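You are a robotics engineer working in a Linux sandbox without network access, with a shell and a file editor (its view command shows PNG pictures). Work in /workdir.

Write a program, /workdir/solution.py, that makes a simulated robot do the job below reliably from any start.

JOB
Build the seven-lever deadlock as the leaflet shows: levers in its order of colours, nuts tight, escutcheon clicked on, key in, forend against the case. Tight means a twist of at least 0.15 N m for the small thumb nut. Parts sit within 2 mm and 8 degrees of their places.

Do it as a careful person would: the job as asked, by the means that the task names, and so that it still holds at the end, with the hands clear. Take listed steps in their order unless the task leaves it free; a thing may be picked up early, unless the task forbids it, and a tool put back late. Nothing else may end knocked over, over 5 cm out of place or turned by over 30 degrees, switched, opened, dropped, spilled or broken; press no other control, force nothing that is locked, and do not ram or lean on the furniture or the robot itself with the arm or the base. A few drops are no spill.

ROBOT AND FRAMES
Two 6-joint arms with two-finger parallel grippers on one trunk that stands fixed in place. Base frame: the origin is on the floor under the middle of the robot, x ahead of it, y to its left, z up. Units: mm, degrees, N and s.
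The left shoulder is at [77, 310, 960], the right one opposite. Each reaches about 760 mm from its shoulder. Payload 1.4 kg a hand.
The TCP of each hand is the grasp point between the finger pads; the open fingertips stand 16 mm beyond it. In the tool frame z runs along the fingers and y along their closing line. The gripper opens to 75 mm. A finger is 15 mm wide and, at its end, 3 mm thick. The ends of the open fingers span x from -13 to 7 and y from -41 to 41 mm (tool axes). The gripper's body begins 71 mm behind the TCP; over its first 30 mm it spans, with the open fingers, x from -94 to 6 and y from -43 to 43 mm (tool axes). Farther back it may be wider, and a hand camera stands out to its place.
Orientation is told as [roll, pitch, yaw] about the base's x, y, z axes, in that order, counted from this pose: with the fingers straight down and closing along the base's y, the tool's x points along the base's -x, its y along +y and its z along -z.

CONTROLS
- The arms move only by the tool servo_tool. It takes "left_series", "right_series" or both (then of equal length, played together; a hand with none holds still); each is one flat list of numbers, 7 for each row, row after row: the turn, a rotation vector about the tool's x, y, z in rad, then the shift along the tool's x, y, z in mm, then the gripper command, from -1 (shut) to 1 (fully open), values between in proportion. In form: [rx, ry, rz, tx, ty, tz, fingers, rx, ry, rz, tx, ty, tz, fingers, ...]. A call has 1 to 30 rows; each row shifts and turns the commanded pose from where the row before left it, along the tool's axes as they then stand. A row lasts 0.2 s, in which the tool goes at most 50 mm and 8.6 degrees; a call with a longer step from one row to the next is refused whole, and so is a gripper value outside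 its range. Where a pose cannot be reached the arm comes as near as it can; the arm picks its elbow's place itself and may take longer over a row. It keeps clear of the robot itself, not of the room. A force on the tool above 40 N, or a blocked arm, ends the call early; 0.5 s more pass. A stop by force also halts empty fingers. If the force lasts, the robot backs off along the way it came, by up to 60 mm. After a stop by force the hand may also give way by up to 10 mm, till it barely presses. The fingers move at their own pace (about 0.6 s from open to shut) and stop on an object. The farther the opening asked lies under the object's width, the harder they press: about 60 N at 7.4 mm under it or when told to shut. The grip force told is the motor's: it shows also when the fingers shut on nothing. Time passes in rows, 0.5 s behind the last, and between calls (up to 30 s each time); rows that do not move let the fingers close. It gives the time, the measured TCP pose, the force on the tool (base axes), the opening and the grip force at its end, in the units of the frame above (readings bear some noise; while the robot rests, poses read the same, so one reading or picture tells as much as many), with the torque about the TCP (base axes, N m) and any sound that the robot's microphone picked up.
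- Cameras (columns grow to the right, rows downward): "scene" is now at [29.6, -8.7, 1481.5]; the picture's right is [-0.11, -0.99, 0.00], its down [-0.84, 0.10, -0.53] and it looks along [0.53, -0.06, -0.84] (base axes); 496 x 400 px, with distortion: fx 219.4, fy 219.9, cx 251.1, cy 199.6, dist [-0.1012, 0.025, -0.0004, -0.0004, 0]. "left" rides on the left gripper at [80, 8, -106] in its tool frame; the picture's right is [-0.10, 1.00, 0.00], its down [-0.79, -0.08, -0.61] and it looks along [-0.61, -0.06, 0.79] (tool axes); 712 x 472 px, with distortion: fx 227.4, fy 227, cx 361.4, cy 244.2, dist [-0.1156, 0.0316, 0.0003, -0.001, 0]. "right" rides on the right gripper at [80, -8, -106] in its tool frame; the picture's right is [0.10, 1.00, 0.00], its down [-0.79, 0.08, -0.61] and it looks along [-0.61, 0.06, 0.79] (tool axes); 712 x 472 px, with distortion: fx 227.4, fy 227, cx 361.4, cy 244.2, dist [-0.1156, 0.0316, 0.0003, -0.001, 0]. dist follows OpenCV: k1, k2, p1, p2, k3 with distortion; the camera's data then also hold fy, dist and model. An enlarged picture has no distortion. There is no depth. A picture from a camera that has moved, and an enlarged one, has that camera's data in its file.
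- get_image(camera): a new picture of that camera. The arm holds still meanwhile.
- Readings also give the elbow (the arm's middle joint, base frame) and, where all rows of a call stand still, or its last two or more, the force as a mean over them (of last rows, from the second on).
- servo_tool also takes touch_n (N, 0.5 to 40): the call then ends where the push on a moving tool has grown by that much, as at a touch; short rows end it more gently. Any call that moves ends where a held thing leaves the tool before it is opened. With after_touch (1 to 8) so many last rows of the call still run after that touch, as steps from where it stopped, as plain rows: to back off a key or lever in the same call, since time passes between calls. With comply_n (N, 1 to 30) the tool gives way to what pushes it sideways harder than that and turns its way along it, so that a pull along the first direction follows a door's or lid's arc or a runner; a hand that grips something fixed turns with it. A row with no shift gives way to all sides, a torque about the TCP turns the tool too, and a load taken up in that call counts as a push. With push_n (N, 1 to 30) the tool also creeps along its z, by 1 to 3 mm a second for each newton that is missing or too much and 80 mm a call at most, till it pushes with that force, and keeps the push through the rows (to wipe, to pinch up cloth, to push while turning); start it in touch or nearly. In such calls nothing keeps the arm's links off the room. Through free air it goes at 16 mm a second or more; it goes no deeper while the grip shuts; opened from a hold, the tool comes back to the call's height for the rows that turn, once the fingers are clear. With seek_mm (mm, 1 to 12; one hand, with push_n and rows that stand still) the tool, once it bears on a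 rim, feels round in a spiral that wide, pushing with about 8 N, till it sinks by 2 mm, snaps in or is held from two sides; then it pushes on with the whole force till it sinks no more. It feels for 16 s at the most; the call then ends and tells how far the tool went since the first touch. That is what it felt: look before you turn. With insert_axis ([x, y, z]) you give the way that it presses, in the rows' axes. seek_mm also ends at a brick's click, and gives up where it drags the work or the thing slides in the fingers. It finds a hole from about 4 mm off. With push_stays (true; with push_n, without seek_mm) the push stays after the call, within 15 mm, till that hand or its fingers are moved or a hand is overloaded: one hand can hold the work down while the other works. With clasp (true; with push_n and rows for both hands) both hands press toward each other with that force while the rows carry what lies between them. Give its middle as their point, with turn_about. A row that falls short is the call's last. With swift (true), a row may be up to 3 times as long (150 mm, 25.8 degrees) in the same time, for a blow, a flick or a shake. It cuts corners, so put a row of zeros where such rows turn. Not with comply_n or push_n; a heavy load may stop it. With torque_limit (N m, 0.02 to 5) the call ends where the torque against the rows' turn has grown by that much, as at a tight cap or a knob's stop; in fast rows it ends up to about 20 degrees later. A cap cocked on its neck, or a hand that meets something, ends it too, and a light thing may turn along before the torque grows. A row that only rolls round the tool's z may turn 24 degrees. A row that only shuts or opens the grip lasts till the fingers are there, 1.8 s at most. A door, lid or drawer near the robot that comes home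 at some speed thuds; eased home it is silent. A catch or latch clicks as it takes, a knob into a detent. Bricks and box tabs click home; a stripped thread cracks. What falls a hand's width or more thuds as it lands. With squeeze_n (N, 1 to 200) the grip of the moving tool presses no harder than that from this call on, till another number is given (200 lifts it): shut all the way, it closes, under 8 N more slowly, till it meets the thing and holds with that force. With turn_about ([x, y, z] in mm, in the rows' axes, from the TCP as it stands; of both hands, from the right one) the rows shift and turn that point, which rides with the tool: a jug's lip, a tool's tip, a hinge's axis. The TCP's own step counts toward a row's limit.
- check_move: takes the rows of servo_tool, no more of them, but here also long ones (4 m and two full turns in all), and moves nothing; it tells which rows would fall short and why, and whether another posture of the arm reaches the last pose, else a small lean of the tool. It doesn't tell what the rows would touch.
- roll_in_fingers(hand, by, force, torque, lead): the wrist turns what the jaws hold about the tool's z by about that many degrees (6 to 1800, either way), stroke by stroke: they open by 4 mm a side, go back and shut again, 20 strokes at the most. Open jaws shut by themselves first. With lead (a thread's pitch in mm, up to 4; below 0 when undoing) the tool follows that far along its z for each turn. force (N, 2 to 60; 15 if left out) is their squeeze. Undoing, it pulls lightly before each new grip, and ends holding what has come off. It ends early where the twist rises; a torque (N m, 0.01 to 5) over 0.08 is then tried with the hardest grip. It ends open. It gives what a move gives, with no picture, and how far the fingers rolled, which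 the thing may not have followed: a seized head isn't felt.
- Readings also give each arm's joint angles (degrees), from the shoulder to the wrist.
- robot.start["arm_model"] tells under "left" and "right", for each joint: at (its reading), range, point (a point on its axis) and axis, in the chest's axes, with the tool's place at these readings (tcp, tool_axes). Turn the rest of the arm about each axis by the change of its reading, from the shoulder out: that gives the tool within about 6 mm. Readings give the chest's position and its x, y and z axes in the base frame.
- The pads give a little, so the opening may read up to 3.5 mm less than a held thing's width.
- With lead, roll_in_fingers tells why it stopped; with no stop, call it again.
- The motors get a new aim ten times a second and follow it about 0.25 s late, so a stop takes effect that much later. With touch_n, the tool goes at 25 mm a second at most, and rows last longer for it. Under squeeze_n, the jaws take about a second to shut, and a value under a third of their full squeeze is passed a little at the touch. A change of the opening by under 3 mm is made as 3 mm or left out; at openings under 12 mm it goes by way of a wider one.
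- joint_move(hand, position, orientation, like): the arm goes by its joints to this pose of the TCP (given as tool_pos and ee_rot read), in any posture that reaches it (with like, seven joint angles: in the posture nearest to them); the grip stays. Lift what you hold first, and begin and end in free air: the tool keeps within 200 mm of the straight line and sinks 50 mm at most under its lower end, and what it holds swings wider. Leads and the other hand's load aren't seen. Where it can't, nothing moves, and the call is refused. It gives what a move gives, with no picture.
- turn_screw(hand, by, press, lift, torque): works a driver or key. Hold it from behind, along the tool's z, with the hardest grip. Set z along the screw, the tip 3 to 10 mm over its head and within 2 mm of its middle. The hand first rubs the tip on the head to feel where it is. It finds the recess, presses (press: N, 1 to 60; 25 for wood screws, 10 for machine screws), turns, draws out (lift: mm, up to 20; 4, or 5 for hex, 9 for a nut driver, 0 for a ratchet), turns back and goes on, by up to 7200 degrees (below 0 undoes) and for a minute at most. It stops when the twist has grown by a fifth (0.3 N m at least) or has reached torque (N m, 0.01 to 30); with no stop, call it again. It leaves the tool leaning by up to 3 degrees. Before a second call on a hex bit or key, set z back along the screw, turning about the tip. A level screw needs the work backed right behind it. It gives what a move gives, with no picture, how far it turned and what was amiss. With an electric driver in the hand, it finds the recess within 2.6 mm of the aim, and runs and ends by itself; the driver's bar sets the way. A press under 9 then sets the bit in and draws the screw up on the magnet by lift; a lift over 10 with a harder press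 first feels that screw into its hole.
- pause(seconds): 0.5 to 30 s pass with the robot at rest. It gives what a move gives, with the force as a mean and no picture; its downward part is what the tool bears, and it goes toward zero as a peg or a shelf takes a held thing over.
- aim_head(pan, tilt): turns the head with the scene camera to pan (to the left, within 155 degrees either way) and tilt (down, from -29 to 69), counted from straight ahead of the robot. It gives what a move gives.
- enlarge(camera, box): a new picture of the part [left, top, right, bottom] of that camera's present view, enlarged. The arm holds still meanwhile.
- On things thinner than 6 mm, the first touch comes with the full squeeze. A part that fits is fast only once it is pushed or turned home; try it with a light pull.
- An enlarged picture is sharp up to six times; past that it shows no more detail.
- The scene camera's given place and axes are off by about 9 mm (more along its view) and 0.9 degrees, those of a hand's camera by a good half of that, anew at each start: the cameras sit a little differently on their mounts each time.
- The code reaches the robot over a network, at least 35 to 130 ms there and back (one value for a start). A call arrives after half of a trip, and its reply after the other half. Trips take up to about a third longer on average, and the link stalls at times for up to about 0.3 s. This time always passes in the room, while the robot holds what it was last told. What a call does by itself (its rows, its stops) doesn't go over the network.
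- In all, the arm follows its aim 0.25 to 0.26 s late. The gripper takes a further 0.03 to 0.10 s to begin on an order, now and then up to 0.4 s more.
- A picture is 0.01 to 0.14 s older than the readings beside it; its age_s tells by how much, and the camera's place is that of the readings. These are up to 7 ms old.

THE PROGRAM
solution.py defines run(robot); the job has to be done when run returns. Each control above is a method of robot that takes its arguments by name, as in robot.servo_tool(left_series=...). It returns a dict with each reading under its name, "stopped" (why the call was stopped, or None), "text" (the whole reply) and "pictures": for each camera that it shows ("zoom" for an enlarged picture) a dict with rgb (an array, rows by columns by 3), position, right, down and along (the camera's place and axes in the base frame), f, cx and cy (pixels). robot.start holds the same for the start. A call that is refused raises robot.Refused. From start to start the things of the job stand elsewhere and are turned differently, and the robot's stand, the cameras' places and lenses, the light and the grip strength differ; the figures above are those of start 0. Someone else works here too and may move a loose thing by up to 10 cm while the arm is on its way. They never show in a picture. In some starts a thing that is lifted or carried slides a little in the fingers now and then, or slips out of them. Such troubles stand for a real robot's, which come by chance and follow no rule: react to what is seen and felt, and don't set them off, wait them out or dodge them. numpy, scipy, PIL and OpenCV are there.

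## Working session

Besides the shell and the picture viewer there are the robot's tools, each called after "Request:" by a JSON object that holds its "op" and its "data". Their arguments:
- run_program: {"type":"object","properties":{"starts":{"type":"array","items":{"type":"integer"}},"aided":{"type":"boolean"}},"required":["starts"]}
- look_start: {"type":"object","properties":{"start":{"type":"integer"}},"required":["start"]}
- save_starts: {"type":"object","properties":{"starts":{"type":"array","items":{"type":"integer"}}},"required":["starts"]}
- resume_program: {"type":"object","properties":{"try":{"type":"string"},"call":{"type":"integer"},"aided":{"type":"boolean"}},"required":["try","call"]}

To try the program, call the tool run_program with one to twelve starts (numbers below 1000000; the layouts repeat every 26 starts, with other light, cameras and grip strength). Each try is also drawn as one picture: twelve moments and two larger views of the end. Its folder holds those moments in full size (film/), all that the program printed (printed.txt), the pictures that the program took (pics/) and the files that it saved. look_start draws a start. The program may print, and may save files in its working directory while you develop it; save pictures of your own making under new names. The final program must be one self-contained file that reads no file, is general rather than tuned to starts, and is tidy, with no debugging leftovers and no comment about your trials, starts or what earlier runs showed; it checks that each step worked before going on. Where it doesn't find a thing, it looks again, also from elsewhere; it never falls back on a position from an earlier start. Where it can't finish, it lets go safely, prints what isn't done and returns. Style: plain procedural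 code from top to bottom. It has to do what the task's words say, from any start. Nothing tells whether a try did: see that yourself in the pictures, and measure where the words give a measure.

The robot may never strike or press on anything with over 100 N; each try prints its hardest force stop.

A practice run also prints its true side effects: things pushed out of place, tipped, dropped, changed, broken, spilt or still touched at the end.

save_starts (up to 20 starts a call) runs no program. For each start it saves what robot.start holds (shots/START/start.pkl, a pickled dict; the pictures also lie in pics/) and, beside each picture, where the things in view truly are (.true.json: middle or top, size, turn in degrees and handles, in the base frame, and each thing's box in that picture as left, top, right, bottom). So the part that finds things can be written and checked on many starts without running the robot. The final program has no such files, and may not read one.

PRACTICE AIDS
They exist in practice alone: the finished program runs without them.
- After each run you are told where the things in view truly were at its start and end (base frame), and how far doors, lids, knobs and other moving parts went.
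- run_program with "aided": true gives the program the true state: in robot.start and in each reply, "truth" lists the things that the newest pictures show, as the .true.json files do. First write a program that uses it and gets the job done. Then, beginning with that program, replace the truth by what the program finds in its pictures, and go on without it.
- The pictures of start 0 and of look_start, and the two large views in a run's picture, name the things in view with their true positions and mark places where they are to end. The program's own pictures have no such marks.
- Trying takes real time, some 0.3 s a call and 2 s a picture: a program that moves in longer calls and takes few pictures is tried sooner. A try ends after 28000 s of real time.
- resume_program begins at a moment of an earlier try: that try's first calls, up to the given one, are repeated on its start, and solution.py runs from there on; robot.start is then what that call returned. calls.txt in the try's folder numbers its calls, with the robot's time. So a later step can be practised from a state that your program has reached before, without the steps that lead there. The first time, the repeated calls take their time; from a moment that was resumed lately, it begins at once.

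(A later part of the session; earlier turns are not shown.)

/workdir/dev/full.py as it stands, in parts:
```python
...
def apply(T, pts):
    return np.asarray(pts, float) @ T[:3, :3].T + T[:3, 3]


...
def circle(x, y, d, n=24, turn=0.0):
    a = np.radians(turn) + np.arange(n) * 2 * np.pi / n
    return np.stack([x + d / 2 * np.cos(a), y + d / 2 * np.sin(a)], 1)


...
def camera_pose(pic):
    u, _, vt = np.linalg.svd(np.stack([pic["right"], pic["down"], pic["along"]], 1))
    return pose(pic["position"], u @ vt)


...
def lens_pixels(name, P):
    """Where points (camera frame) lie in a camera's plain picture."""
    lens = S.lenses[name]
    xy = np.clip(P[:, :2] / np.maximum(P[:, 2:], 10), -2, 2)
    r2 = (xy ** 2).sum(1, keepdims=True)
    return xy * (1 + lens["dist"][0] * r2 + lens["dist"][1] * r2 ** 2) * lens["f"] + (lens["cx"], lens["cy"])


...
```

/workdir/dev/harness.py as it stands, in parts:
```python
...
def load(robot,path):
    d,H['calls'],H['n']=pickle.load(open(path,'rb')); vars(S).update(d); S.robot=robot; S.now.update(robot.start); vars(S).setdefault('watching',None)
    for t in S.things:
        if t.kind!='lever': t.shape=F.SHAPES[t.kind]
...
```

```bash
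cd /workdir/dev; for r in 35_4 35_15; do grep -E "DROP|!" ../runs/0${r/_/_start}/log.txt | cut -c1-210; done; tail -4 ../runs/035_start4/glide.txt | cut -c1-250; ls ../shots | head -30 | tr '\n' ' '; python3 - <<'E'
import pickle,cv2,numpy as np,full as F
L=pickle.load(open('layouts.pkl','rb')); ims=[]
for n in (3,15,10):
    s=pickle.load(open(f'../shots/{n}/start.pkl','rb')); p=s['pictures']['scene']; F.S.lenses={'scene':p}; im=cv2.resize(p['rgb'],None,fx=2,fy=2); C=F.inv(F.camera_pose(p))
    for x in (170,270,370,830):
        for uv in F.lens_pixels('scene',F.apply(C,[(x,y,740) for y in range(-600,601,50)])): cv2.circle(im,tuple((uv*2).astype(int).tolist()),2,(255,0,0),-1)
    ims.append(im[180:700,150:800]); print(n,L[n]['case'])
cv2.imwrite('../pics/m.png',np.hstack(ims)[...,::-1])
E
```

```text
66 145s v20 DROP cover 4 stand [357.5 -170.9 780.4|0.1 0.3 -58.8] [[[351.0, -172.0, 760.0], -58.0, 0]]
82 191s v22 ! servo_tool None heard: thud
88 209s v23 DROP slide 5 tip [280.6 -77.9 963.4|-66.5 -17.8 26.6] [[[230.0, -80.0, 750.0], 69.0, 143]]
103 253s v25 ! servo_tool None heard: thud
105 260s v26 DROP guide 13 tip [349.8 -35.3 835.5|69.5 9.8 12.1] [[[462.0, -184.0, 749.0], -5.0, 90]]
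117 293s v28 ! servo_tool None heard: thud
121 308s v29 DROP nut 15 flip [305.5 97.4 896.3|20.6 -36.2 57.5] [[[309.0, 167.0, 750.0], 170.0, 88]]
137 354s v32 DROP nut 16 low [450.0 -91.3 756.7|-0.1 -0.3 -120.3] [[[443.0, -93.0, 745.0], 115.0, 0]]
157 406s v36 DROP escutcheon 14 flip [395.0 -96.2 794.7|9.4 -23.8 -133.5] [[[414.0, -129.0, 746.0], -151.0, 180]]
167 432s v38 DROP key 2 low [328.9 0.1 757.8|-0.1 0.1 -74.7] [[[296.0, -9.0, 752.0], -75.0, 87]]
179 462s v39 ! servo_tool None heard: thud
182 472s v40 DROP forend 3 tip [562.2 -179.5 874.6|53.5 -54.0 -77.3] [[[455.0, -137.0, 749.0], -4.0, 92]]
62 131s v19 DROP cover 4 stand [383.7 -109.6 780.0|0.2 0.3 -70.1] [[[366.0, -115.0, 751.0], -89.0, 19]]
78 183s v21 ! servo_tool None heard: thud
81 193s v22 DROP slide 5 tip [264.4 9.9 838.1|12.7 95.1 138.0] [[[189.0, 74.0, 56.0], 140.0, 170]]
98 240s v25 DROP guide 13 tip [382.7 66.2 842.0|59.1 -45.2 -65.0] [[[266.0, -74.0, 748.0], -41.0, 90]]
116 288s v30 ! servo_tool None heard: thud
118 294s v31 DROP nut 15 flip [399.2 118.0 876.7|-4.2 -35.2 -15.3] [[[476.0, 163.0, 745.0], 28.0, 180]]
134 339s v34 DROP nut 16 low [360.0 29.4 756.7|0.0 -0.1 -30.2] [[[373.0, 30.0, 745.0], -108.0, 0]]
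149 377s v36 ! servo_tool None heard: thud
152 389s v37 DROP escutcheon 14 flip [429.5 -20.5 838.0|-17.4 -41.1 129.9] [[[442.0, -22.0, 746.0], 112.0, 0]]
163 423s v39 DROP key 2 low [298.9 56.4 756.5|-0.4 0.6 59.8] [[[314.0, 12.0, 743.0], 8.0, 90]]
179 469s v41 DROP forend 3 tip [392.2 -255.4 783.8|24.5 -3.2 -14.7] [[[425.0, -234.0, 742.0], -171.0, 90]]
201 528s v44 ! servo_tool stopped in row 18 (right hand): the force on the tool passed its limit at 40 N (the readings are from after th 
195 r 3 F q [  61.00   77.00   29.00   84.00  115.00  118.00] sag [-2.80  1.40  4.20  0.20 -0.10  0.20] err [ 0.14 -2.03  5.45 -3.54 -0.28 -0.02] lag [ 0.14  0.21 -1.68  1.15 -0.05  0.40] mm [-2.50 -0.30 -6.10] f [-2.00 -5.00  0.00]
199 r 31 F q [  61.00   78.00   28.00   85.00  115.00  118.00] sag [-2.80  1.40  4.20  0.20 -0.10  0.20] err [  0.91 -12.04  14.39 -38.31   1.56 -42.21] lag [ 0.13  0.66 -1.71  0.71 -0.13  0.37] mm [ 32.90 108.80  -7.00] f [ 2.00  1.00  3.00]
200 r 3 F q [  61.00   77.00   25.00   86.00  115.00  118.00] sag [-4.60 -3.00  1.50 -0.90  0.40  0.20] err [ 0.11 -0.80  0.04 -1.91 -0.10 -0.01] lag [ 0.11 -0.44  0.77 -0.56 -0.10  0.41] mm [ 3.90  9.70  5.90] f [-2.00 -6.00  1.00]
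203 r 30 F q [  61.00   77.00   30.00   84.00  115.00  118.00] sag [-4.60 -3.00  1.50 -0.90  0.40  0.20] err [  0.82 -12.65  15.77 -38.67   1.61 -42.20] lag [ 0.04  1.14 -2.00  1.07 -0.13  0.33] mm [ 32.50 106.10  -7.30] f [-3.00 -6.00  1.00]
0 1 10 11 12 13 14 15 16 17 18 19 2 3 4 5 6 7 8 9 3 (np.float64(399.1458555668945), np.float64(-16.569104263541945))
15 (np.float64(481.7377884499279), np.float64(44.708234373633786))
10 (np.float64(535.8164475456247), np.float64(12.865716865337603))
```

View /workdir/pics/m.png

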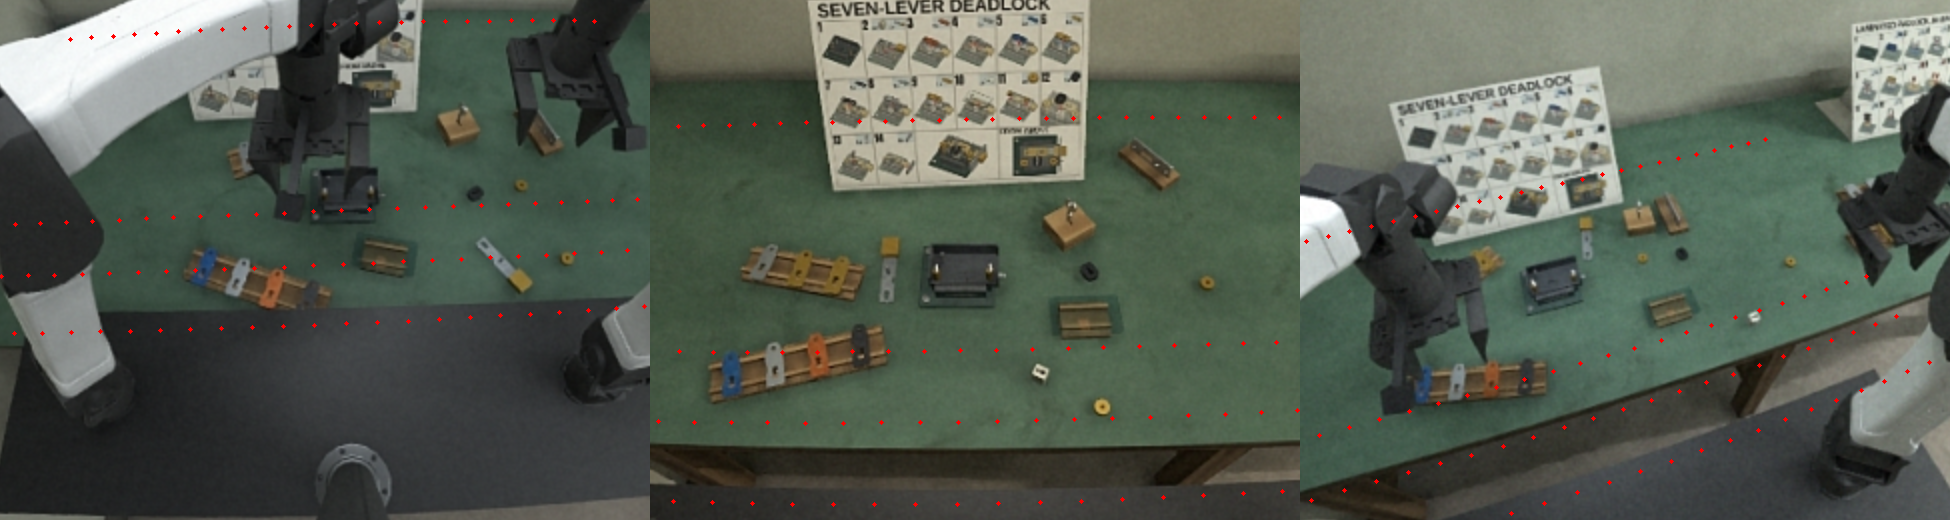

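```bash
cd /workdir/dev; wc -l kin.py shape.py parts.py see.py act.py plan.py look.py grasp.py fit.py job.py harness.py; cat kin.py shape.py parts.py
```

```text
   129 kin.py
    96 shape.py
   124 parts.py
   201 see.py
   199 act.py
   109 plan.py
   426 look.py
   233 grasp.py
   370 fit.py
    91 job.py
    98 harness.py
  2076 total
import cv2
import numpy as np
from scipy.spatial.transform import Rotation

# ---------------------------------------------------------------- poses
FINGERS_DOWN = np.diag([-1.0, 1.0, -1.0])


def pose(p=(0, 0, 0), R=None):
    T = np.eye(4)
    T[:3, 3] = p
    if R is not None:
        T[:3, :3] = R
    return T


def rot(v):
    """Rotation matrix of a rotation vector in degrees."""
    return cv2.Rodrigues(np.radians(np.array(v, float)))[0]


def rotvec(R):
    return np.degrees(Rotation.from_matrix(R).as_rotvec())


def flat(x=0.0, y=0.0, z=0.0, yaw=0.0):
    return pose((x, y, z), rot((0, 0, yaw)))


def inv(T):
    return pose(-T[:3, :3].T @ T[:3, 3], T[:3, :3].T)


def apply(T, pts):
    return np.asarray(pts, float) @ T[:3, :3].T + T[:3, 3]


def yaw_of(T):
    return np.degrees(np.arctan2(T[1, 0], T[0, 0]))


def tilt_of(T):
    return np.degrees(np.arccos(np.clip(T[2, 2], -1, 1)))


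def wrap(a):
    return (a + 180.0) % 360.0 - 180.0


def gap(A, B):
    """Distance in mm and angle in degrees between two poses."""
    return np.linalg.norm(A[:3, 3] - B[:3, 3]), np.linalg.norm(rotvec(A[:3, :3].T @ B[:3, :3]))


def blend(A, B, s):
    return pose(A[:3, 3] + s * (B[:3, 3] - A[:3, 3]), A[:3, :3] @ rot(s * rotvec(A[:3, :3].T @ B[:3, :3])))


def shifted(T, d):
    return pose(T[:3, 3] + np.asarray(d, float), T[:3, :3])


# ---------------------------------------------------------------- arm kinematics
SIGN = {"left": 1.0, "right": -1.0}
Q_LOW = np.array([-148.0, -88, 25, -88, 2, -118])
Q_HIGH = np.array([173.0, 118, 175, 88, 178, 118])
SHOULDER_Z = 960.0
UPPER, FORE, FORE_BEND = 264.0, np.hypot(60, 245), np.degrees(np.arctan2(60, 245))
WRIST, HAND_Z, HAND_X = 74.0, 166.3, 44.0


def links(side, q):
    """Elbow, wrist joint, wrist centre and tool pose for the six joint angles."""
    s = SIGN[side]
    R = rot((0, 0, -s * q[0]))
    p = np.array([60.0, 300 * s, SHOULDER_Z]) + R @ (20, 0, 0)
    elbow = p + R @ rot((0, q[1], 0)) @ (0, 0, UPPER)
    joint = elbow + R @ rot((0, q[1] + q[2], 0)) @ (-60, 0, 245)
    R = R @ rot((0, q[1] + q[2] + q[3], 0))
    centre = joint + R @ (0, 0, WRIST)
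    R = R @ rot((-s * q[4], 0, 0)) @ rot((0, q[5], 0)) @ rot((90 * s, 0, 0))
    return elbow, joint, centre, pose(centre + R @ (HAND_X, 0, HAND_Z), R)


def forward(side, q):
    return links(side, q)[3]


def inverse(side, T):
    """Joint angles (elbow up) for a tool pose; the arm is straight where the pose is too far."""
    s = SIGN[side]
    R = T[:3, :3]
    w = T[:3, 3] - R @ (HAND_X, 0, HAND_Z) - (60.0, 300 * s, SHOULDER_Z)
    a = np.arctan2(w[1], w[0])
    c, n = np.cos(a), np.sin(a)
    L = np.array([[c, n, 0], [-n, c, 0], [0, 0, 1]]) @ R
    pitch = np.arctan2(L[0, 2], L[2, 2]) % (2 * np.pi)
    r = np.hypot(w[0], w[1]) - 20 - WRIST * np.sin(pitch)
    h = w[2] - WRIST * np.cos(pitch)
    k = (r * r + h * h - UPPER ** 2 - FORE ** 2) / (2 * UPPER * FORE)
    bend = np.arccos(np.clip(k, -1, 1))
    q1 = np.arctan2(r, h) - np.arctan2(FORE * np.sin(bend), UPPER + FORE * np.cos(bend))
    c, n = np.cos(pitch), np.sin(pitch)
    M = np.array([[c, 0, -n], [0, 1, 0], [n, 0, c]]) @ L
    q4 = np.arctan2(M[2, 2], -s * M[1, 2])
    q5 = np.arctan2(s * M[0, 1], M[0, 0])
    return np.degrees([-s * a, q1, bend, pitch - q1 - bend, q4, q5]) + (0, 0, FORE_BEND, -FORE_BEND, 0, 0)


def joint_room(q):
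    """The least room left to a joint's end, in degrees."""
    return min((q - Q_LOW).min(), (Q_HIGH - q).min())


def read_pose(reply, side):
    R = Rotation.from_euler("xyz", reply[side + "_ee_rot"], degrees=True).as_matrix()
    return pose(reply[side + "_tool_pos"], R @ FINGERS_DOWN)


def tool_pose(p, yaw=0.0, lean=0.0):
    """Fingers down, turned by yaw about the vertical, then leaned about their closing line."""
    return pose(p, rot((0, 0, yaw)) @ FINGERS_DOWN @ rot((0, lean, 0)))


def jacobian(side, q):
    """Shift (mm) and turn (rad) of the tool, in base axes, for each radian of each joint."""
    T = forward(side, q)
    steps = [forward(side, q + 0.01 * e) for e in np.eye(6)]
    return np.array([np.r_[S[:3, 3] - T[:3, 3], np.radians(rotvec(S[:3, :3] @ T[:3, :3].T))] for S in steps]).T / np.radians(0.01)
import numpy as np
from kin import *

# ---------------------------------------------------------------- solid shapes
# A shape is a dict: "quads" (its faces, for hiding), "ends" (its edges), "sides" (the two face normals at each edge).


def circle(x, y, d, n=24, turn=0.0):
    a = np.radians(turn) + np.arange(n) * 2 * np.pi / n
    return np.stack([x + d / 2 * np.cos(a), y + d / 2 * np.sin(a)], 1)


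def rect(x0, x1, y0, y1, r=0.0):
    if not r:
        return np.array([(x0, y0), (x1, y0), (x1, y1), (x0, y1)], float)
    mids = ((x0 + r, y0 + r), (x1 - r, y0 + r), (x1 - r, y1 - r), (x0 + r, y1 - r))
    return np.concatenate([circle(x, y, 2 * r, 16, 180 + 90 * k)[:5] for k, (x, y) in enumerate(mids)])


def keyhole(y, d, width, end):
    """Outline of a keyhole: round at y, its slot reaching down to end."""
    a = np.arcsin(width / d)
    t = np.linspace(a, 2 * np.pi - a, 19) - np.pi / 2
    return np.vstack([np.stack([d / 2 * np.cos(t), y + d / 2 * np.sin(t)], 1), [(-width / 2, end), (width / 2, end)]])


def cap(rings, z, up):
    """Cuts a flat face with holes into trapezoids."""
    a = np.concatenate(rings).astype(float)
    b = np.concatenate([np.roll(r, -1, 0) for r in rings])
    xs = np.unique(np.round(a[:, 0], 3))
    quads = []
    for x0, x1 in zip(xs[:-1], xs[1:]):
        k = (a[:, 0] > (x0 + x1) / 2) != (b[:, 0] > (x0 + x1) / 2)
        y = a[k, 1:] + (np.array([x0, x1]) - a[k, :1]) * (b[k, 1:] - a[k, 1:]) / (b[k, :1] - a[k, :1])
        y = y[np.argsort(y.sum(1))]
        for lo, hi in zip(y[0::2], y[1::2]):
            quads.append([(x0, lo[0], z), (x1, lo[1], z), (x1, hi[1] + 1e-4, z), (x0, hi[0] + 1e-4, z)][::up])
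    return np.array(quads).reshape(-1, 4, 3)


def loft(levels, holes=(), foot=True):
    """A solid through the (height, outline) levels, with straight holes; foot: whether its lowest rim shows as an edge."""
    quads, ends, sides = [], [], []
    (z0, lowest), (z1, highest) = levels[0], levels[-1]
    for k, rings in enumerate([levels] + [[(z0, h), (z1, h)] for h in holes]):
        p = np.asarray(rings[0][1], float)
        way = 1 if (np.sum(p[:, 0] * np.roll(p[:, 1], -1) - p[:, 1] * np.roll(p[:, 0], -1)) > 0) == (k == 0) else -1
        rings = [np.c_[np.asarray(r, float)[::way], np.full(len(r), z)] for z, r in rings]
        below = np.tile((0.0, 0.0, -1.0), (len(p), 1))
        for i, a in enumerate(rings):
            n = np.tile((0.0, 0.0, 1.0), (len(p), 1))
            if i + 1 < len(rings):
                b = rings[i + 1]
                n = np.cross(np.roll(b, -1, 0) - a, b - np.roll(a, -1, 0))
                n /= np.linalg.norm(n, axis=1, keepdims=True)
                quads.append(np.stack([a, np.roll(a, -1, 0), np.roll(b, -1, 0), b], 1))
                ends.append(np.stack([a, b], 1))
                sides.append(np.stack([n, np.roll(n, 1, 0)], 1))
            if i or foot:
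                ends.append(np.stack([a, np.roll(a, -1, 0)], 1))
                sides.append(np.stack([n, below], 1))
            below = n
    quads += [cap([lowest, *holes], z0, -1), cap([highest, *holes], z1, 1)]
    return {"quads": np.concatenate(quads), "ends": np.concatenate(ends), "sides": np.concatenate(sides)}


def solid(outline, z0, z1, holes=(), foot=True):
    return loft([(z0, outline), (z1, outline)], holes, foot)


def block(x0, x1, y0, y1, z0, z1, foot=True):
    return solid(rect(x0, x1, y0, y1), z0, z1, foot=foot)


def pin(x, y, d, z0, z1, tip, taper):
    return loft([(z0, circle(x, y, d)), (z1 - taper, circle(x, y, d)), (z1, circle(x, y, tip))])


def cushion(x0, x1, y0, y1, z0, z1, r):
    """A block with rounded edges."""
    steps = ((z0, 0), (z1 - r, 0), (z1 - 0.5 * r, 0.134 * r), (z1 - 0.134 * r, 0.5 * r), (z1, 0.95 * r))
    return loft([(z, rect(x0 + e, x1 - e, y0 + e, y1 - e, r - e)) for z, e in steps])


def join(*shapes):
    return {k: np.concatenate([s[k] for s in shapes]) for k in ("quads", "ends", "sides")}


def placed(shape, T):
    return {"quads": apply(T, shape["quads"]), "ends": apply(T, shape["ends"]), "sides": shape["sides"] @ T[:3, :3].T}


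def plain(shape):
    """The shape as something that only hides what is behind it."""
    return {"quads": shape["quads"], "ends": shape["ends"][:0], "sides": shape["sides"][:0]}
from shape import *

# ---------------------------------------------------------------- the kit
# Each part's frame lies under its middle, with the axes that it has in the lock.
# The lock's frame lies on the table under the case: x runs toward the bolt, y toward the levers.
TABLE = 740.0
FLOOR, RIM, LEVER, TAIL, COVER = 25.0, 48.0, 2.62, 3.5, 4.0
PIVOT, POCKET, STUDS = (-32.0, 10.0), (-4.0, -15.0), ((-39.0, -17.0), (36.0, -16.0))
PIVOT_TOP, STUD_TOP = 51.4, 63.1
SHEET = rect(-210, 210, 0, 297)
PANEL_X, PANEL_Y, PANEL_W, PANEL_H = -200.7, 8.6, 66.9, 86.0
BELLIES = ((1.2, 6.5), (2.1, 7.5), (2.9, 9.0), (3.6, 10.3), (4.3, 11.0))


def upright(shape):
    """Stands a shape that was drawn lying down on edge: its x, y and z become y, z and x."""
    return placed(shape, pose(R=[[0, 0, 1], [1, 0, 0], [0, 1, 0]]))


def case_shape():
    x, y = POCKET
    wall = [(-50, -29), (-47.24, -29), (-47.24, 26.24), (47.24, 26.24), (47.24, 23.57), (50, 23.57), (50, 29), (-50, 29)]
    return join(cushion(-65.9, 43.4, -51.27, 51.27, -0.5, 7.6, 2.15),
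                *[solid(circle(-56.24, side * 41.12, 12, 6, -7.5), 7, 11.36) for side in (-1, 1)],
                block(-41.87, 31.84, -38.6, -29.35, 7, 28.9), block(-41.87, 31.84, 29.35, 38.6, 7, 28.9),
                block(-46, 37.5, -28.1, 28.1, 7, 21.8), block(-50, 50, -29, 29, 21.8, FLOOR),
                solid(wall, FLOOR, 47.6), block(-47.24, 47.24, -29, -26.24, FLOOR, 33.5), block(47.24, 50, -29, -3.4, FLOOR, 47.6),
                solid(rect(x - 10, x + 10, y - 11.1, y + 11.1), FLOOR, FLOOR + 3, [rect(x - 8.55, x + 8.55, y - 9.5, y + 9.5)]),
                pin(*PIVOT, 6, FLOOR, PIVOT_TOP, 4.16, 1.92), upright(pin(-16.8, 35.5, 4, 50, 59, 2.4, 1.6)),
                *[solid(circle(*stud, 9.07), FLOOR, RIM) for stud in STUDS], *[pin(*stud, 5, RIM, STUD_TOP, 3, 1.2) for stud in STUDS])


def lever_shape(cut):
    depth, half = BELLIES[cut]
    belly = [(5 + half * t, -12 + depth * (1 - t * t)) for t in np.linspace(-1, 1, 7)]
    edge = [(-31, 5.8), (-31, -5.8), (-25, -9), (-14, -12), *belly, (30, -12), (31, -10.5), (31, 9), (27, 12), (-14, 12), (-25, 9)]
    low, high = 0.95 * (cut - 2) - 2, 0.95 * (cut - 2) + 2
    gate = [(3.8, -4), (9.6, -4), (9.6, low), (14, low), (14, -4), (19.8, -4), (19.8, 4), (14, 4), (14, high), (9.6, high), (9.6, 4), (3.8, 4)]
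    return solid(edge, 0, LEVER, [circle(-23, 0, 6.5), gate])


def slide_shape():
    tail = [(-53.5, -10), (-22.6, -10), (-22.6, -6), (-12.3, -6), (-12.3, -10), (22.75, -10), (22.75, 10), (-53.5, 10)]
    stump = [(z, rect(-5.5 - r, -5.5 + r, -r, r)) for z, r in ((TAIL, 2.43), (20.8, 2.43), (22.4, 1.45))]
    return join(solid(tail, 0, TAIL, [rect(-49, -35.45, -3.5, 3.5)]), loft(stump), block(22.75, 53.5, -12.85, 12.85, 0, 13.3))


def cover_shape():
    x, y = POCKET
    holes = [circle(*PIVOT, 6.6), rect(x - 7.4, x + 7.4, y - 9.85, y + 9.85), *[circle(*stud, 5.8) for stud in STUDS]]
    return solid(rect(-50, 50, -29, 29, 2), 0, COVER, holes)


def key_shape():
    bow = circle(0, 0, 2, 32) * (12.8, 11) + (0, 59)
    return join(solid(circle(0, 0, 5.5), 0, 48), block(-1.2, 1.2, -9.5, -2.5, 1, 20), solid(circle(0, 0, 7.9), 38, 39.5),
                upright(solid(bow, -1.85, 1.85, [circle(0, 62.6, 7.6)])))


def forend_shape():
    holes = [rect(-3.5, 23.5, 6, 21.5), circle(-17, 17, 6.2), circle(-37, 17, 4.8), circle(37, 17, 4.8)]
    return upright(solid(rect(-44, 44, 0, 34, 3), -2, 2, holes))


def leaflet_shape():
    """The leaflet's sheet, in its own plane, with the lines between its panels."""
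    xs, ys = PANEL_X + PANEL_W * np.arange(7), PANEL_Y + PANEL_H * np.arange(4)
    lines = [[(xs[0], y), (xs[-1], y)] for y in ys] + [[(x, ys[int(k in (3, 5))]), (x, ys[-1])] for k, x in enumerate(xs)]
    lines += list(zip(SHEET, np.roll(SHEET, -1, 0)))
    strips = [np.c_[rect(-210, 210, y, y + 9), np.full(4, -0.5)] for y in range(0, 297, 9)]
    return {"quads": np.array(strips), "ends": np.pad(np.array(lines), ((0, 0), (0, 0), (0, 1))),
            "sides": np.tile([(0, 0, 1.0), (0, 0, -1.0)], (len(lines), 1, 1))}


def finger_shape():
    levels = ((-48, -66, 6.5, 1.5, 23), (-32, -46, 6.5, 1.0, 16.2), (-10.6, -27.8, 6.5, 0.2, 7.2), (7, -12.9, 6.5, 0, 3.85),
              (15.16, -5.6, 6.16, 0, 2.5), (16, -3.05, 5, 0.64, 2.3))
    return loft([(z, rect(back, front, inner, outer)) for z, back, front, inner, outer in levels], foot=False)


def fingers(opening):
    """Both fingers in the tool's frame."""
    one = placed(SHAPES["finger"], flat(y=opening / 2))
    other = placed(one, np.diag([1.0, -1, 1, 1]))
    return {**join(one, {**other, "quads": other["quads"][:, ::-1]}), "crease": -2}


SHAPES = {
    "case": case_shape(),
    "leaflet": leaflet_shape(),
    "guide": solid(rect(-8.11, 8.11, -9.12, 9.12, 2), 0, 22.5, [keyhole(3.52, 6.56, 3.3, -7)]),
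    "slide": slide_shape(),
    "lever": lever_shape(2),
    "cover": cover_shape(),
    "nut": join(loft([(2.75, circle(0, 0, 20.3, 48)), (11, circle(0, 0, 19.95, 48))], [circle(0, 0, 5.4)]), solid(circle(0, 0, 12), 0, 2.75)),
    "escutcheon": join(solid(rect(-10.8, 10.8, -13.3, 13.3, 6.7), 4, 12, [keyhole(3.4, 6.55, 3.3, -7.2)]), block(-7, 7, -9, 9, 0, 4)),
    "key": key_shape(),
    "forend": forend_shape(),
    "finger": finger_shape(),
}
# What some of the parts rest on at first, in the part's frame, and how high it holds them.
STANDS = {
    "lever": (18.0, plain(join(block(-29, 29, -31, 31, -18, -8), block(-20, -14, -31, 31, -8, 0), block(14, 20, -31, 31, -8, 0)))),
    "cover": (18.0, join(block(-35, 35, -27, 27, -18, -8), block(-35, 35, -17.9, -12.1, -8, 0), block(-35, 35, 12.1, 17.9, -8, 0))),
    "key": (6.0, block(-30, 30, -31.5, 24.5, -6, 21.7)),
    "forend": (6.0, block(-22, 22, -52, 52, -6, 7.8)),
}
# Flat outlines by which each kind is searched for on the whole top.
MARKS = {
    "case": SHAPES["case"],
    "guide": solid(rect(-8, 8, -9, 9, 2), 21.5, 22, [keyhole(3.5, 6.5, 3.3, -7)]),
    "slide": solid(rect(-53.5, 22.75, -10, 10), 3, TAIL, [rect(-49, -35.5, -3.5, 3.5)]),
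    "lever": SHAPES["lever"],
    "cover": STANDS["cover"][1],
    "nut": solid(circle(0, 0, 20), 10.5, 11, [circle(0, 0, 5.4)]),
    "escutcheon": solid(rect(-10.8, 10.8, -13.3, 13.3, 6.7), 11.5, 12, [keyhole(3.4, 6.55, 3.3, -7.2)]),
    "key": block(-30, 30, -31.5, 24.5, 21.2, 21.7),
    "forend": block(-22, 22, -52, 52, 7.3, 7.8),
}
# The guide stands loose in its pocket: the fingers keep out of this room round it.
GUIDE_ROOM = block(-10, 10, -11, 11, 0, 23.3)
# The trunk that carries the arms, and the head's mast.
TRUNK_X, TRUNK_Z = 166.0, 893.0
ROBOT = plain(join(block(-100, TRUNK_X, -410, 410, 800, TRUNK_Z), block(-100, 70, -50, 50, 893, 1300)))
```

```bash
cd /workdir/dev; cat see.py act.py
```

```text
import cv2
import numpy as np
from kin import *
from shape import *

# ---------------------------------------------------------------- fitting shapes to pictures
# A view is an enlarged picture with its pinhole data, its edge gradients and the camera's pose as read.
REACHES = (6, 4, 2.5, 1.5, 1)    # pixels within which edges are sought, round by round


def gradients(tone, sigma):
    """The colour gradients' products xx, xy and yy, in units of the picture's noise."""
    g = cv2.GaussianBlur(tone, (0, 0), sigma)
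    gx, gy = (cv2.Sobel(g, cv2.CV_32F, i, 1 - i, ksize=3, scale=sigma / 8) for i in (1, 0))
    tensor = np.stack([np.einsum("ijk,ijk->ij", a, b) for a, b in ((gx, gx), (gx, gy), (gy, gy))], 2)
    noise = np.sqrt(np.median(tensor[::3, ::3, 0] + tensor[::3, ::3, 2]))
    return tensor / np.float32(0.008 + 2 * noise) ** 2


def camera_pose(pic):
    u, _, vt = np.linalg.svd(np.stack([pic["right"], pic["down"], pic["along"]], 1))
    return pose(pic["position"], u @ vt)


def make_view(pic):
    tone = np.log(pic["rgb"].astype(np.float32) + 25.0)
    return {"rgb": pic["rgb"], "tone": tone, "fine": gradients(tone, 1.0), "coarse": gradients(tone, 1.8),
            "f": pic["f"], "c": np.array([pic["cx"], pic["cy"]]), "size": np.array(tone.shape[1::-1]), "pose": camera_pose(pic)}


def pixels(view, P):
    return P[..., :2] / np.maximum(P[..., 2:], 1e-3) * view["f"] + view["c"]


def hidden(P, quads, slack=0.3):
    """Which of the points (camera frame) lie behind one of the faces."""
    n = np.cross(quads[:, 2] - quads[:, 0], quads[:, 3] - quads[:, 1])
    d = np.einsum("ij,ij->i", n, quads[:, 0])
    uv = quads[..., :2] / np.maximum(quads[..., 2:], 1e-3)
    at = P[:, :2] / P[:, 2:]
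    keep = (d < 0) & (uv.max(1) > at.min(0)).all(1) & (uv.min(1) < at.max(0)).all(1)
    quads, n, d = quads[keep], n[keep], d[keep]
    walls = np.cross(quads, np.roll(quads, -1, 1))
    near = P * (1 - slack / np.linalg.norm(P, axis=1, keepdims=True))
    i, j = np.nonzero((P @ walls[:, 0].T <= 0) & (P @ walls[:, 2].T <= 0))
    hit = (np.einsum("ikj,ij->ik", walls[j][:, 1::2], P[i]) <= 0).all(1) & (np.einsum("ij,ij->i", near[i], n[j]) < d[j])
    out = np.zeros(len(P), bool)
    out[i[hit]] = True
    return out


def outline(view, shape, T, screens=None, step=4.0, margin=3.0):
    """Points along the shape's edges that show in the view: edge numbers and fractions along them."""
    ends, sides = apply(T, shape["ends"]), shape["sides"] @ T[:3, :3].T
    ray = ends.mean(1)
    facing = -np.einsum("ijk,ik->ij", sides, ray / np.linalg.norm(ray, axis=1, keepdims=True))
    sharp = np.einsum("ij,ij->i", sides[:, 0], sides[:, 1]) < shape.get("crease", 0.8)
    shown = (facing.max(1) > 0) & (sharp | (facing.min(1) <= 0)) & (ends[..., 2].min(1) > 15)
    length = np.linalg.norm(np.diff(pixels(view, ends), axis=1)[:, 0], axis=1) * shown
    total = np.cumsum(length)
    at = np.arange(step / 2, total[-1], step)
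    edge = np.searchsorted(total, at)
    part = 1 - (total[edge] - at) / length[edge]
    P = ends[edge, 0] + part[:, None] * (ends[edge, 1] - ends[edge, 0])
    uv = pixels(view, P)
    keep = ((uv > margin) & (uv < view["size"] - 1 - margin)).all(1)
    edge, part, P = edge[keep], part[keep], P[keep]
    if len(P):
        quads = apply(T, shape["quads"])
        keep = ~hidden(P, quads if screens is None else np.concatenate([quads, screens]))
        edge, part = edge[keep], part[keep]
    return edge, part


def edge_points(shape, edge, part):
    a, b = shape["ends"][edge, 0], shape["ends"][edge, 1]
    return a + part[:, None] * (b - a), (b - a) / np.linalg.norm(b - a, axis=1, keepdims=True)


def project_edges(view, T, X, along):
    """Camera points, pixels and picture normals of edge points."""
    P = apply(T, X)
    uv = pixels(view, P)
    t = pixels(view, P + 0.05 * along @ T[:3, :3].T) - uv
    t /= np.maximum(np.linalg.norm(t, axis=1, keepdims=True), 1e-9)
    return P, uv, np.stack([-t[:, 1], t[:, 0]], 1)


def across(tensor, nx, ny):
    """Strength of the picture's edges that run square to the normal."""
    return np.sqrt(np.maximum((tensor[..., 0] - tensor[..., 2]) * (nx * nx - ny * ny) + 4 * tensor[..., 1] * nx * ny, 0))


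def nearest_edges(view, uv, n, reach):
    """For each point, the offset along its normal to the likeliest edge, and that edge's weight."""
    s = np.arange(-np.ceil(2.5 * reach) - 1, np.ceil(2.5 * reach) + 1.5)
    at = (uv[:, None] + s[None, :, None] * n[:, None]).astype(np.float32)
    e = across(cv2.remap(view["coarse" if reach > 3 else "fine"], at[..., 0], at[..., 1], cv2.INTER_LINEAR), n[:, :1], n[:, 1:])
    left, mid, right = e[:, :-2], e[:, 1:-1], e[:, 2:]
    off = s[1:-1] + np.clip(0.5 * (left - right) / np.minimum(left - 2 * mid + right, -1e-6), -0.5, 0.5)
    weight = mid ** 2 / (mid ** 2 + 2.0) * ((mid > left) & (mid >= right) & (mid > 0.5)) * np.exp(-0.5 * (off / reach) ** 2)
    best = weight.argmax(1)[:, None]
    return np.take_along_axis(off, best, 1)[:, 0], np.take_along_axis(weight, best, 1)[:, 0]


def edge_rows(view, T, X, along, centre, reach):
    """For each edge point: how its offset changes with a turn (degrees, about centre) and a shift of the shape, the offset and its weight."""
    P, uv, n = project_edges(view, T, X, along)
    g = np.c_[n, -np.einsum("ij,ij->i", n, P[:, :2] / P[:, 2:])] * view["f"] / P[:, 2:] @ T[:3, :3]
    return np.c_[np.radians(np.cross(X - centre, g)), g], *nearest_edges(view, uv, n, reach)


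def refine_in(sights, shape, T, prior, spread, reaches=REACHES):
    """Moves the shape's pose T onto the edges in some sights, each a view, the way from T's frame to the view's, and its screens.

    spread: how far it may be from prior, as turns about and shifts along the shape's axes.
    Gives the pose and the share of its outline that was found.
    """
    centre = (shape["ends"].min((0, 1)) + shape["ends"].max((0, 1))) / 2
    stiff = 1 / np.asarray(spread, float) ** 2
    score = 0.0
    for k, reach in enumerate(reaches):
        if k % 2 == 0:
            edges = [(view, C, *edge_points(shape, *outline(view, shape, C @ T, screens))) for view, C, screens in sights]
        if sum(len(X) for _, _, X, _ in edges) < 20:
            return T, 0.0
        for _ in range(3):
            rows = [edge_rows(view, C @ T, X, along, centre, reach) for view, C, X, along in edges if len(X)]
            J, off, w = (np.concatenate(part) for part in zip(*rows))
            score = w.mean()
            w = w / (12 * reach ** 2)
            D = inv(T) @ prior
            pull = np.r_[rotvec(D[:3, :3]), apply(D, centre) - centre]
            d = np.linalg.solve(J.T @ (J * w[:, None]) + np.diag(stiff), J.T @ (w * off) + stiff * pull)
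            R = rot(d[:3])
            T = T @ pose(centre - R @ centre + d[3:], R)
    return T, score


def refine(view, shape, T, prior, spread, screens=None, reaches=REACHES):
    """The same for one view, with T in its frame."""
    return refine_in([(view, np.eye(4), screens)], shape, T, prior, spread, reaches)


def plane_edges(view, F, half, cell):
    """For 12 directions, how well an edge shows at each cell of the picture laid onto the xy plane of F."""
    K = np.array([[view["f"], 0, view["c"][0]], [0, view["f"], view["c"][1]], [0, 0, 1]])
    H = K @ F[:3, [0, 1, 3]] @ np.array([[cell / 2, 0, -half[0] * cell], [0, cell / 2, -half[1] * cell], [0, 0, 1]])
    size, flags = (4 * int(half[0]) + 2, 4 * int(half[1]) + 2), cv2.WARP_INVERSE_MAP | cv2.INTER_LINEAR
    tensor = gradients(cv2.warpPerspective(view["tone"], H, size, flags=flags, borderMode=cv2.BORDER_REFLECT), 1.0)
    tensor *= cv2.warpPerspective(np.ones(view["tone"].shape[:2], np.float32), H, size, flags=flags)[..., None]
    maps = []
    for a in np.arange(12) * np.pi / 12:
        e = across(tensor, np.float32(np.cos(a)), np.float32(np.sin(a))) ** 2
        e = cv2.dilate(e / (e + 3), np.ones((3, 3), np.uint8))[::2, ::2]
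        maps.append(e - 0.6 * cv2.blur(e, (9, 9)))
    return maps


def scan(view, shape, guess, radius, turn, screens=None, count=3):
    """The likeliest poses of a shape that is slid in its xy plane by up to radius and turned in it by up to turn."""
    X, _ = edge_points(shape, *outline(view, shape, guess, screens, margin=-1e4))
    if len(X) < 12:
        return []
    F = guess @ flat(z=np.median(X[:, 2]))
    eye = inv(F)[:3, 3]
    cell = 2.8 * F[2, 3] / view["f"]
    step = np.degrees(2.5 * cell / np.linalg.norm(X[:, :2], axis=1).max())
    n = int(np.ceil(turn / step - 0.5))
    yaws = np.arange(-n, n + 1) * turn / (n + 0.5)
    patterns = []
    for yaw in yaws:
        T = guess @ flat(yaw=yaw)
        X, along = edge_points(shape, *outline(view, shape, T, screens, step=6.0, margin=-1e4))
        a, b = (apply(inv(F) @ T, p) - eye for p in (X, X + 0.05 * along))
        a, b = (eye[:2] - p[:, :2] * eye[2] / p[:, 2:] for p in (a, b))
        way = np.round(np.arctan2(b[:, 0] - a[:, 0], a[:, 1] - b[:, 1]) / np.pi * 12).astype(int) % 12
        patterns.append(np.c_[way, np.clip(np.round(a / cell), -400, 400).astype(int)])
    r = np.ceil(np.ones(2) * radius / cell).astype(int)
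    pad = np.abs(np.concatenate(patterns)[:, 1:]).max(0)
    maps = plane_edges(view, F, r + pad, cell)
    found = []
    for yaw, pattern in zip(yaws, patterns):
        total = np.zeros(2 * r[::-1] + 1, np.float32)
        for k, u, v in pattern + (0, *pad):
            total += maps[k][v:v + 2 * r[1] + 1, u:u + 2 * r[0] + 1]
        for _ in range(count):
            _, top, _, (u, v) = cv2.minMaxLoc(total)
            found.append((top / max(len(pattern), 1), u, v, yaw))
            total[max(v - 3, 0):v + 4, max(u - 3, 0):u + 4] = -1e9
    best = []
    for _, u, v, yaw in sorted(found, reverse=True):
        if len(best) < count and all(max(abs(u - a), abs(v - b)) > 3 or abs(wrap(yaw - c)) > 2.5 * step for a, b, c in best):
            best.append((u, v, yaw))
    return [guess @ flat((u - r[0]) * cell, (v - r[1]) * cell, 0, yaw) for u, v, yaw in best]


def search(view, shape, guess, radius, turn, spread, screens=None, count=3):
    """The best fit of the shape near the guess, and its score."""
    fits = [refine(view, shape, T, T, spread, screens) for T in scan(view, shape, guess, radius, turn, screens, count)]
    return max(fits, key=lambda fit: fit[1], default=(guess, 0.0))
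from itertools import product
from types import SimpleNamespace
from parts import *
from see import *

# ---------------------------------------------------------------- working the robot
STIFFNESS = np.array([80.0, 80, 80, 10, 10, 10])    # N m for each radian that a joint is off its aim
FRICTION = np.array([0.14, 0.38, 0.32, 0.25, 0.18, 0.26])    # degrees by which a joint trails its aim
MOST_SAG = np.array([20.0, 20, 20, 4, 4, 4])    # mm and degrees by which the hand may be aimed beyond its goal
S = SimpleNamespace()    # all that is known: the last readings, the arms, the things


class Stuck(Exception):
    """The job cannot go on."""


class Slipped(Exception):
    """The held part has left the fingers."""


def command(control, **args):
    reply = getattr(S.robot, control)(**args)
    S.now.update(reply)
    S.clicks += "click" in reply["text"] or "snap" in reply["text"]
    return reply


def read_joints(side):
    return inverse(side, read_pose(S.now, side))


def joints(side):
    """The arm's true joint angles."""
    return read_joints(side) + S.arms[side].offset


def hand(side):
    return forward(side, joints(side))


def camera(side):
    return hand(side) @ S.arms[side].mount


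def aim_for(side, q):
    """The aim at which the arm comes to rest with the true joint angles q."""
    arm = S.arms[side]
    T = forward(side, q - arm.offset)
    return inverse(side, pose(T[:3, 3] + arm.sag[:3], rot(arm.sag[3:]) @ T[:3, :3]))


def learn_sag(side, q, gain):
    """Corrects later aims by how far the arm has come to rest from the joint angles q."""
    arm, A, B = S.arms[side], hand(side), forward(side, q)
    arm.sag = np.clip(arm.sag + gain * np.r_[B[:3, 3] - A[:3, 3], rotvec(B[:3, :3] @ A[:3, :3].T)], -MOST_SAG, MOST_SAG)


def anchor(side):
    """Sets the arm's aim afresh, near where it is."""
    arm = S.arms[side]
    arm.aim = aim_for(side, joints(side))
    T = forward(side, arm.aim)
    turn = Rotation.from_matrix(T[:3, :3] @ FINGERS_DOWN).as_euler("xyz", degrees=True)
    try:
        command("joint_move", hand=side, position=T[:3, 3].tolist(), orientation=turn.tolist(), like=S.now[side + "_joint angles"])
    except S.robot.Refused:
        arm.aim = read_joints(side)


def steps(side, a, b):
    """Poses from the joint angles a to b, none farther from the last than a row can go."""
    mm, degrees = gap(forward(side, a), forward(side, b))
    if mm < 45 and degrees < 8 and abs(b - a).max() < 12:
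        return [forward(side, b)]
    return steps(side, a, (a + b) / 2) + steps(side, (a + b) / 2, b)


def send(side, aims, **options):
    """Plays joint aims as rows; False where the arm was stopped or fell short."""
    arm = S.arms[side]
    rows, q, C = [], arm.aim, forward(side, arm.aim)
    for aim in np.clip(aims, Q_LOW, Q_HIGH):
        for T in steps(side, q, aim):
            D, C = inv(C) @ T, T
            rows.append([*np.radians(rotvec(D[:3, :3])), *D[:3, 3], arm.opening / 37.5 - 1])
        q = aim
    for k in range(0, len(rows), 30):
        reply = command("servo_tool", **{side + "_series": np.ravel(rows[k:k + 30]).tolist()}, **options)
        gone = S.held is not None and ("left the tool" in reply["text"] or reply[S.working + "_opening"] < 0.4 * S.width)
        if gone or reply["stopped"] or "out of reach" in reply["text"]:
            arm.aim, arm.lost = read_joints(side), True
            if gone:
                raise Slipped
            return False
    arm.aim = q
    return True


def glide(side, goals, free=True, extra=0.0):
    """Leads the arm through true joint angles, aiming ahead of them by the joints' friction and sag, and by extra.

    False where it was stopped, or was held back on a way that should be free.
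    """
    arm = S.arms[side]
    q, aims = joints(side), []
    for goal, more in zip(goals, np.broadcast_to(extra, (len(goals), 6))):
        arm.way = np.clip(arm.way + (goal - q) / 0.04, -1, 1)
        aims.append(aim_for(side, goal) + arm.way * FRICTION + more)
        q = goal
    done = send(side, aims)
    if done and free:
        if gap(hand(side), forward(side, q))[0] > 18:
            send(side, [aim_for(side, joints(side))] * 2)
            arm.lost = True
            return False
        learn_sag(side, q, 0.45)
    return done


def eased(n):
    return 0.5 - 0.5 * np.cos(np.pi * np.arange(1, n + 1) / n)


def line(side, A, B, pace):
    """Joint angles along a straight way, about pace mm a row."""
    mm, degrees = gap(A, B)
    return [inverse(side, blend(A, B, s)) for s in eased(int(max(mm / pace, degrees / 4)) + 2)]


def settle(side, T):
    """Brings the hand to T from close by, with a fading shake that frees the joints from their friction."""
    arm, goal = S.arms[side], inverse(side, T)
    shake = [FRICTION * (1, 1, -1, 1, 1, 1) * size * (-1) ** k for k, size in enumerate(np.linspace(2.3, 0.7, 8)) for _ in range(2)]
    arm.way = np.zeros(6)
    done = send(side, [aim_for(side, goal) + step for step in (*shake, 0)])
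    if done:
        learn_sag(side, goal, 0.7)
    return done


def move(side, T, pace=8.0, within=None):
    """Moves the hand straight to T, and corrects till it is within so many mm."""
    if gap(hand(side), T)[0] > 4 or within is None:
        if not glide(side, line(side, hand(side), T, pace)):
            return False
    for _ in range(3):
        if within is None or gap(hand(side), T)[0] < within:
            break
        if not settle(side, T):
            return False
    return True


def set_jaws(side, opening, squeeze=200.0):
    arm = S.arms[side]
    arm.opening = float(np.clip(opening, 0, 75))
    send(side, [arm.aim], squeeze_n=squeeze)
    return S.now[side + "_opening"]


def load_angles(side, force, point=None):
    """How far the joints' aims must lie beyond them for the hand to press with that force (N) at that point."""
    T = hand(side)
    moment = np.zeros(3) if point is None else np.cross(point - T[:3, 3], force)
    return np.degrees(jacobian(side, joints(side)).T @ np.r_[force, moment] / 1000 / STIFFNESS)


def lens_pixels(name, P):
    """Where points (camera frame) lie in a camera's plain picture."""
    lens = S.lenses[name]
    xy = np.clip(P[:, :2] / np.maximum(P[:, 2:], 10), -2, 2)
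    r2 = (xy ** 2).sum(1, keepdims=True)
    return xy * (1 + lens["dist"][0] * r2 + lens["dist"][1] * r2 ** 2) * lens["f"] + (lens["cx"], lens["cy"])


def enlarge(name, low, high):
    """An enlarged picture that holds the pixels from low to high."""
    size = S.lenses[name]["size"]
    half = size * np.clip(((high - low) / size).max(), 1 / 6, 1) / 2
    mid = np.clip((low + high) / 2, half, size - half)
    return command("enlarge", camera=name, box=[int(v) for v in (*(mid - half), *(mid + half))])["pictures"]["zoom"]


def eye(name):
    """The true pose of a camera."""
    return S.head if name == "scene" else camera(name)


def look(name, points):
    """An enlarged view round the points (base frame)."""
    uv = lens_pixels(name, apply(inv(eye(name)), points))
    uv = np.clip(uv, 0, S.lenses[name]["size"])
    return {**make_view(enlarge(name, uv.min(0), uv.max(0))), "pose": eye(name), "name": name}


def corners(shape, T, margin=0.0):
    points = np.concatenate([shape["quads"].reshape(-1, 3), shape["ends"].reshape(-1, 3)])
    low, high = points.min(0) - margin, points.max(0) + margin
    return apply(T, [np.where([k & 1, k & 2, k & 4], high, low) for k in range(8)])
```

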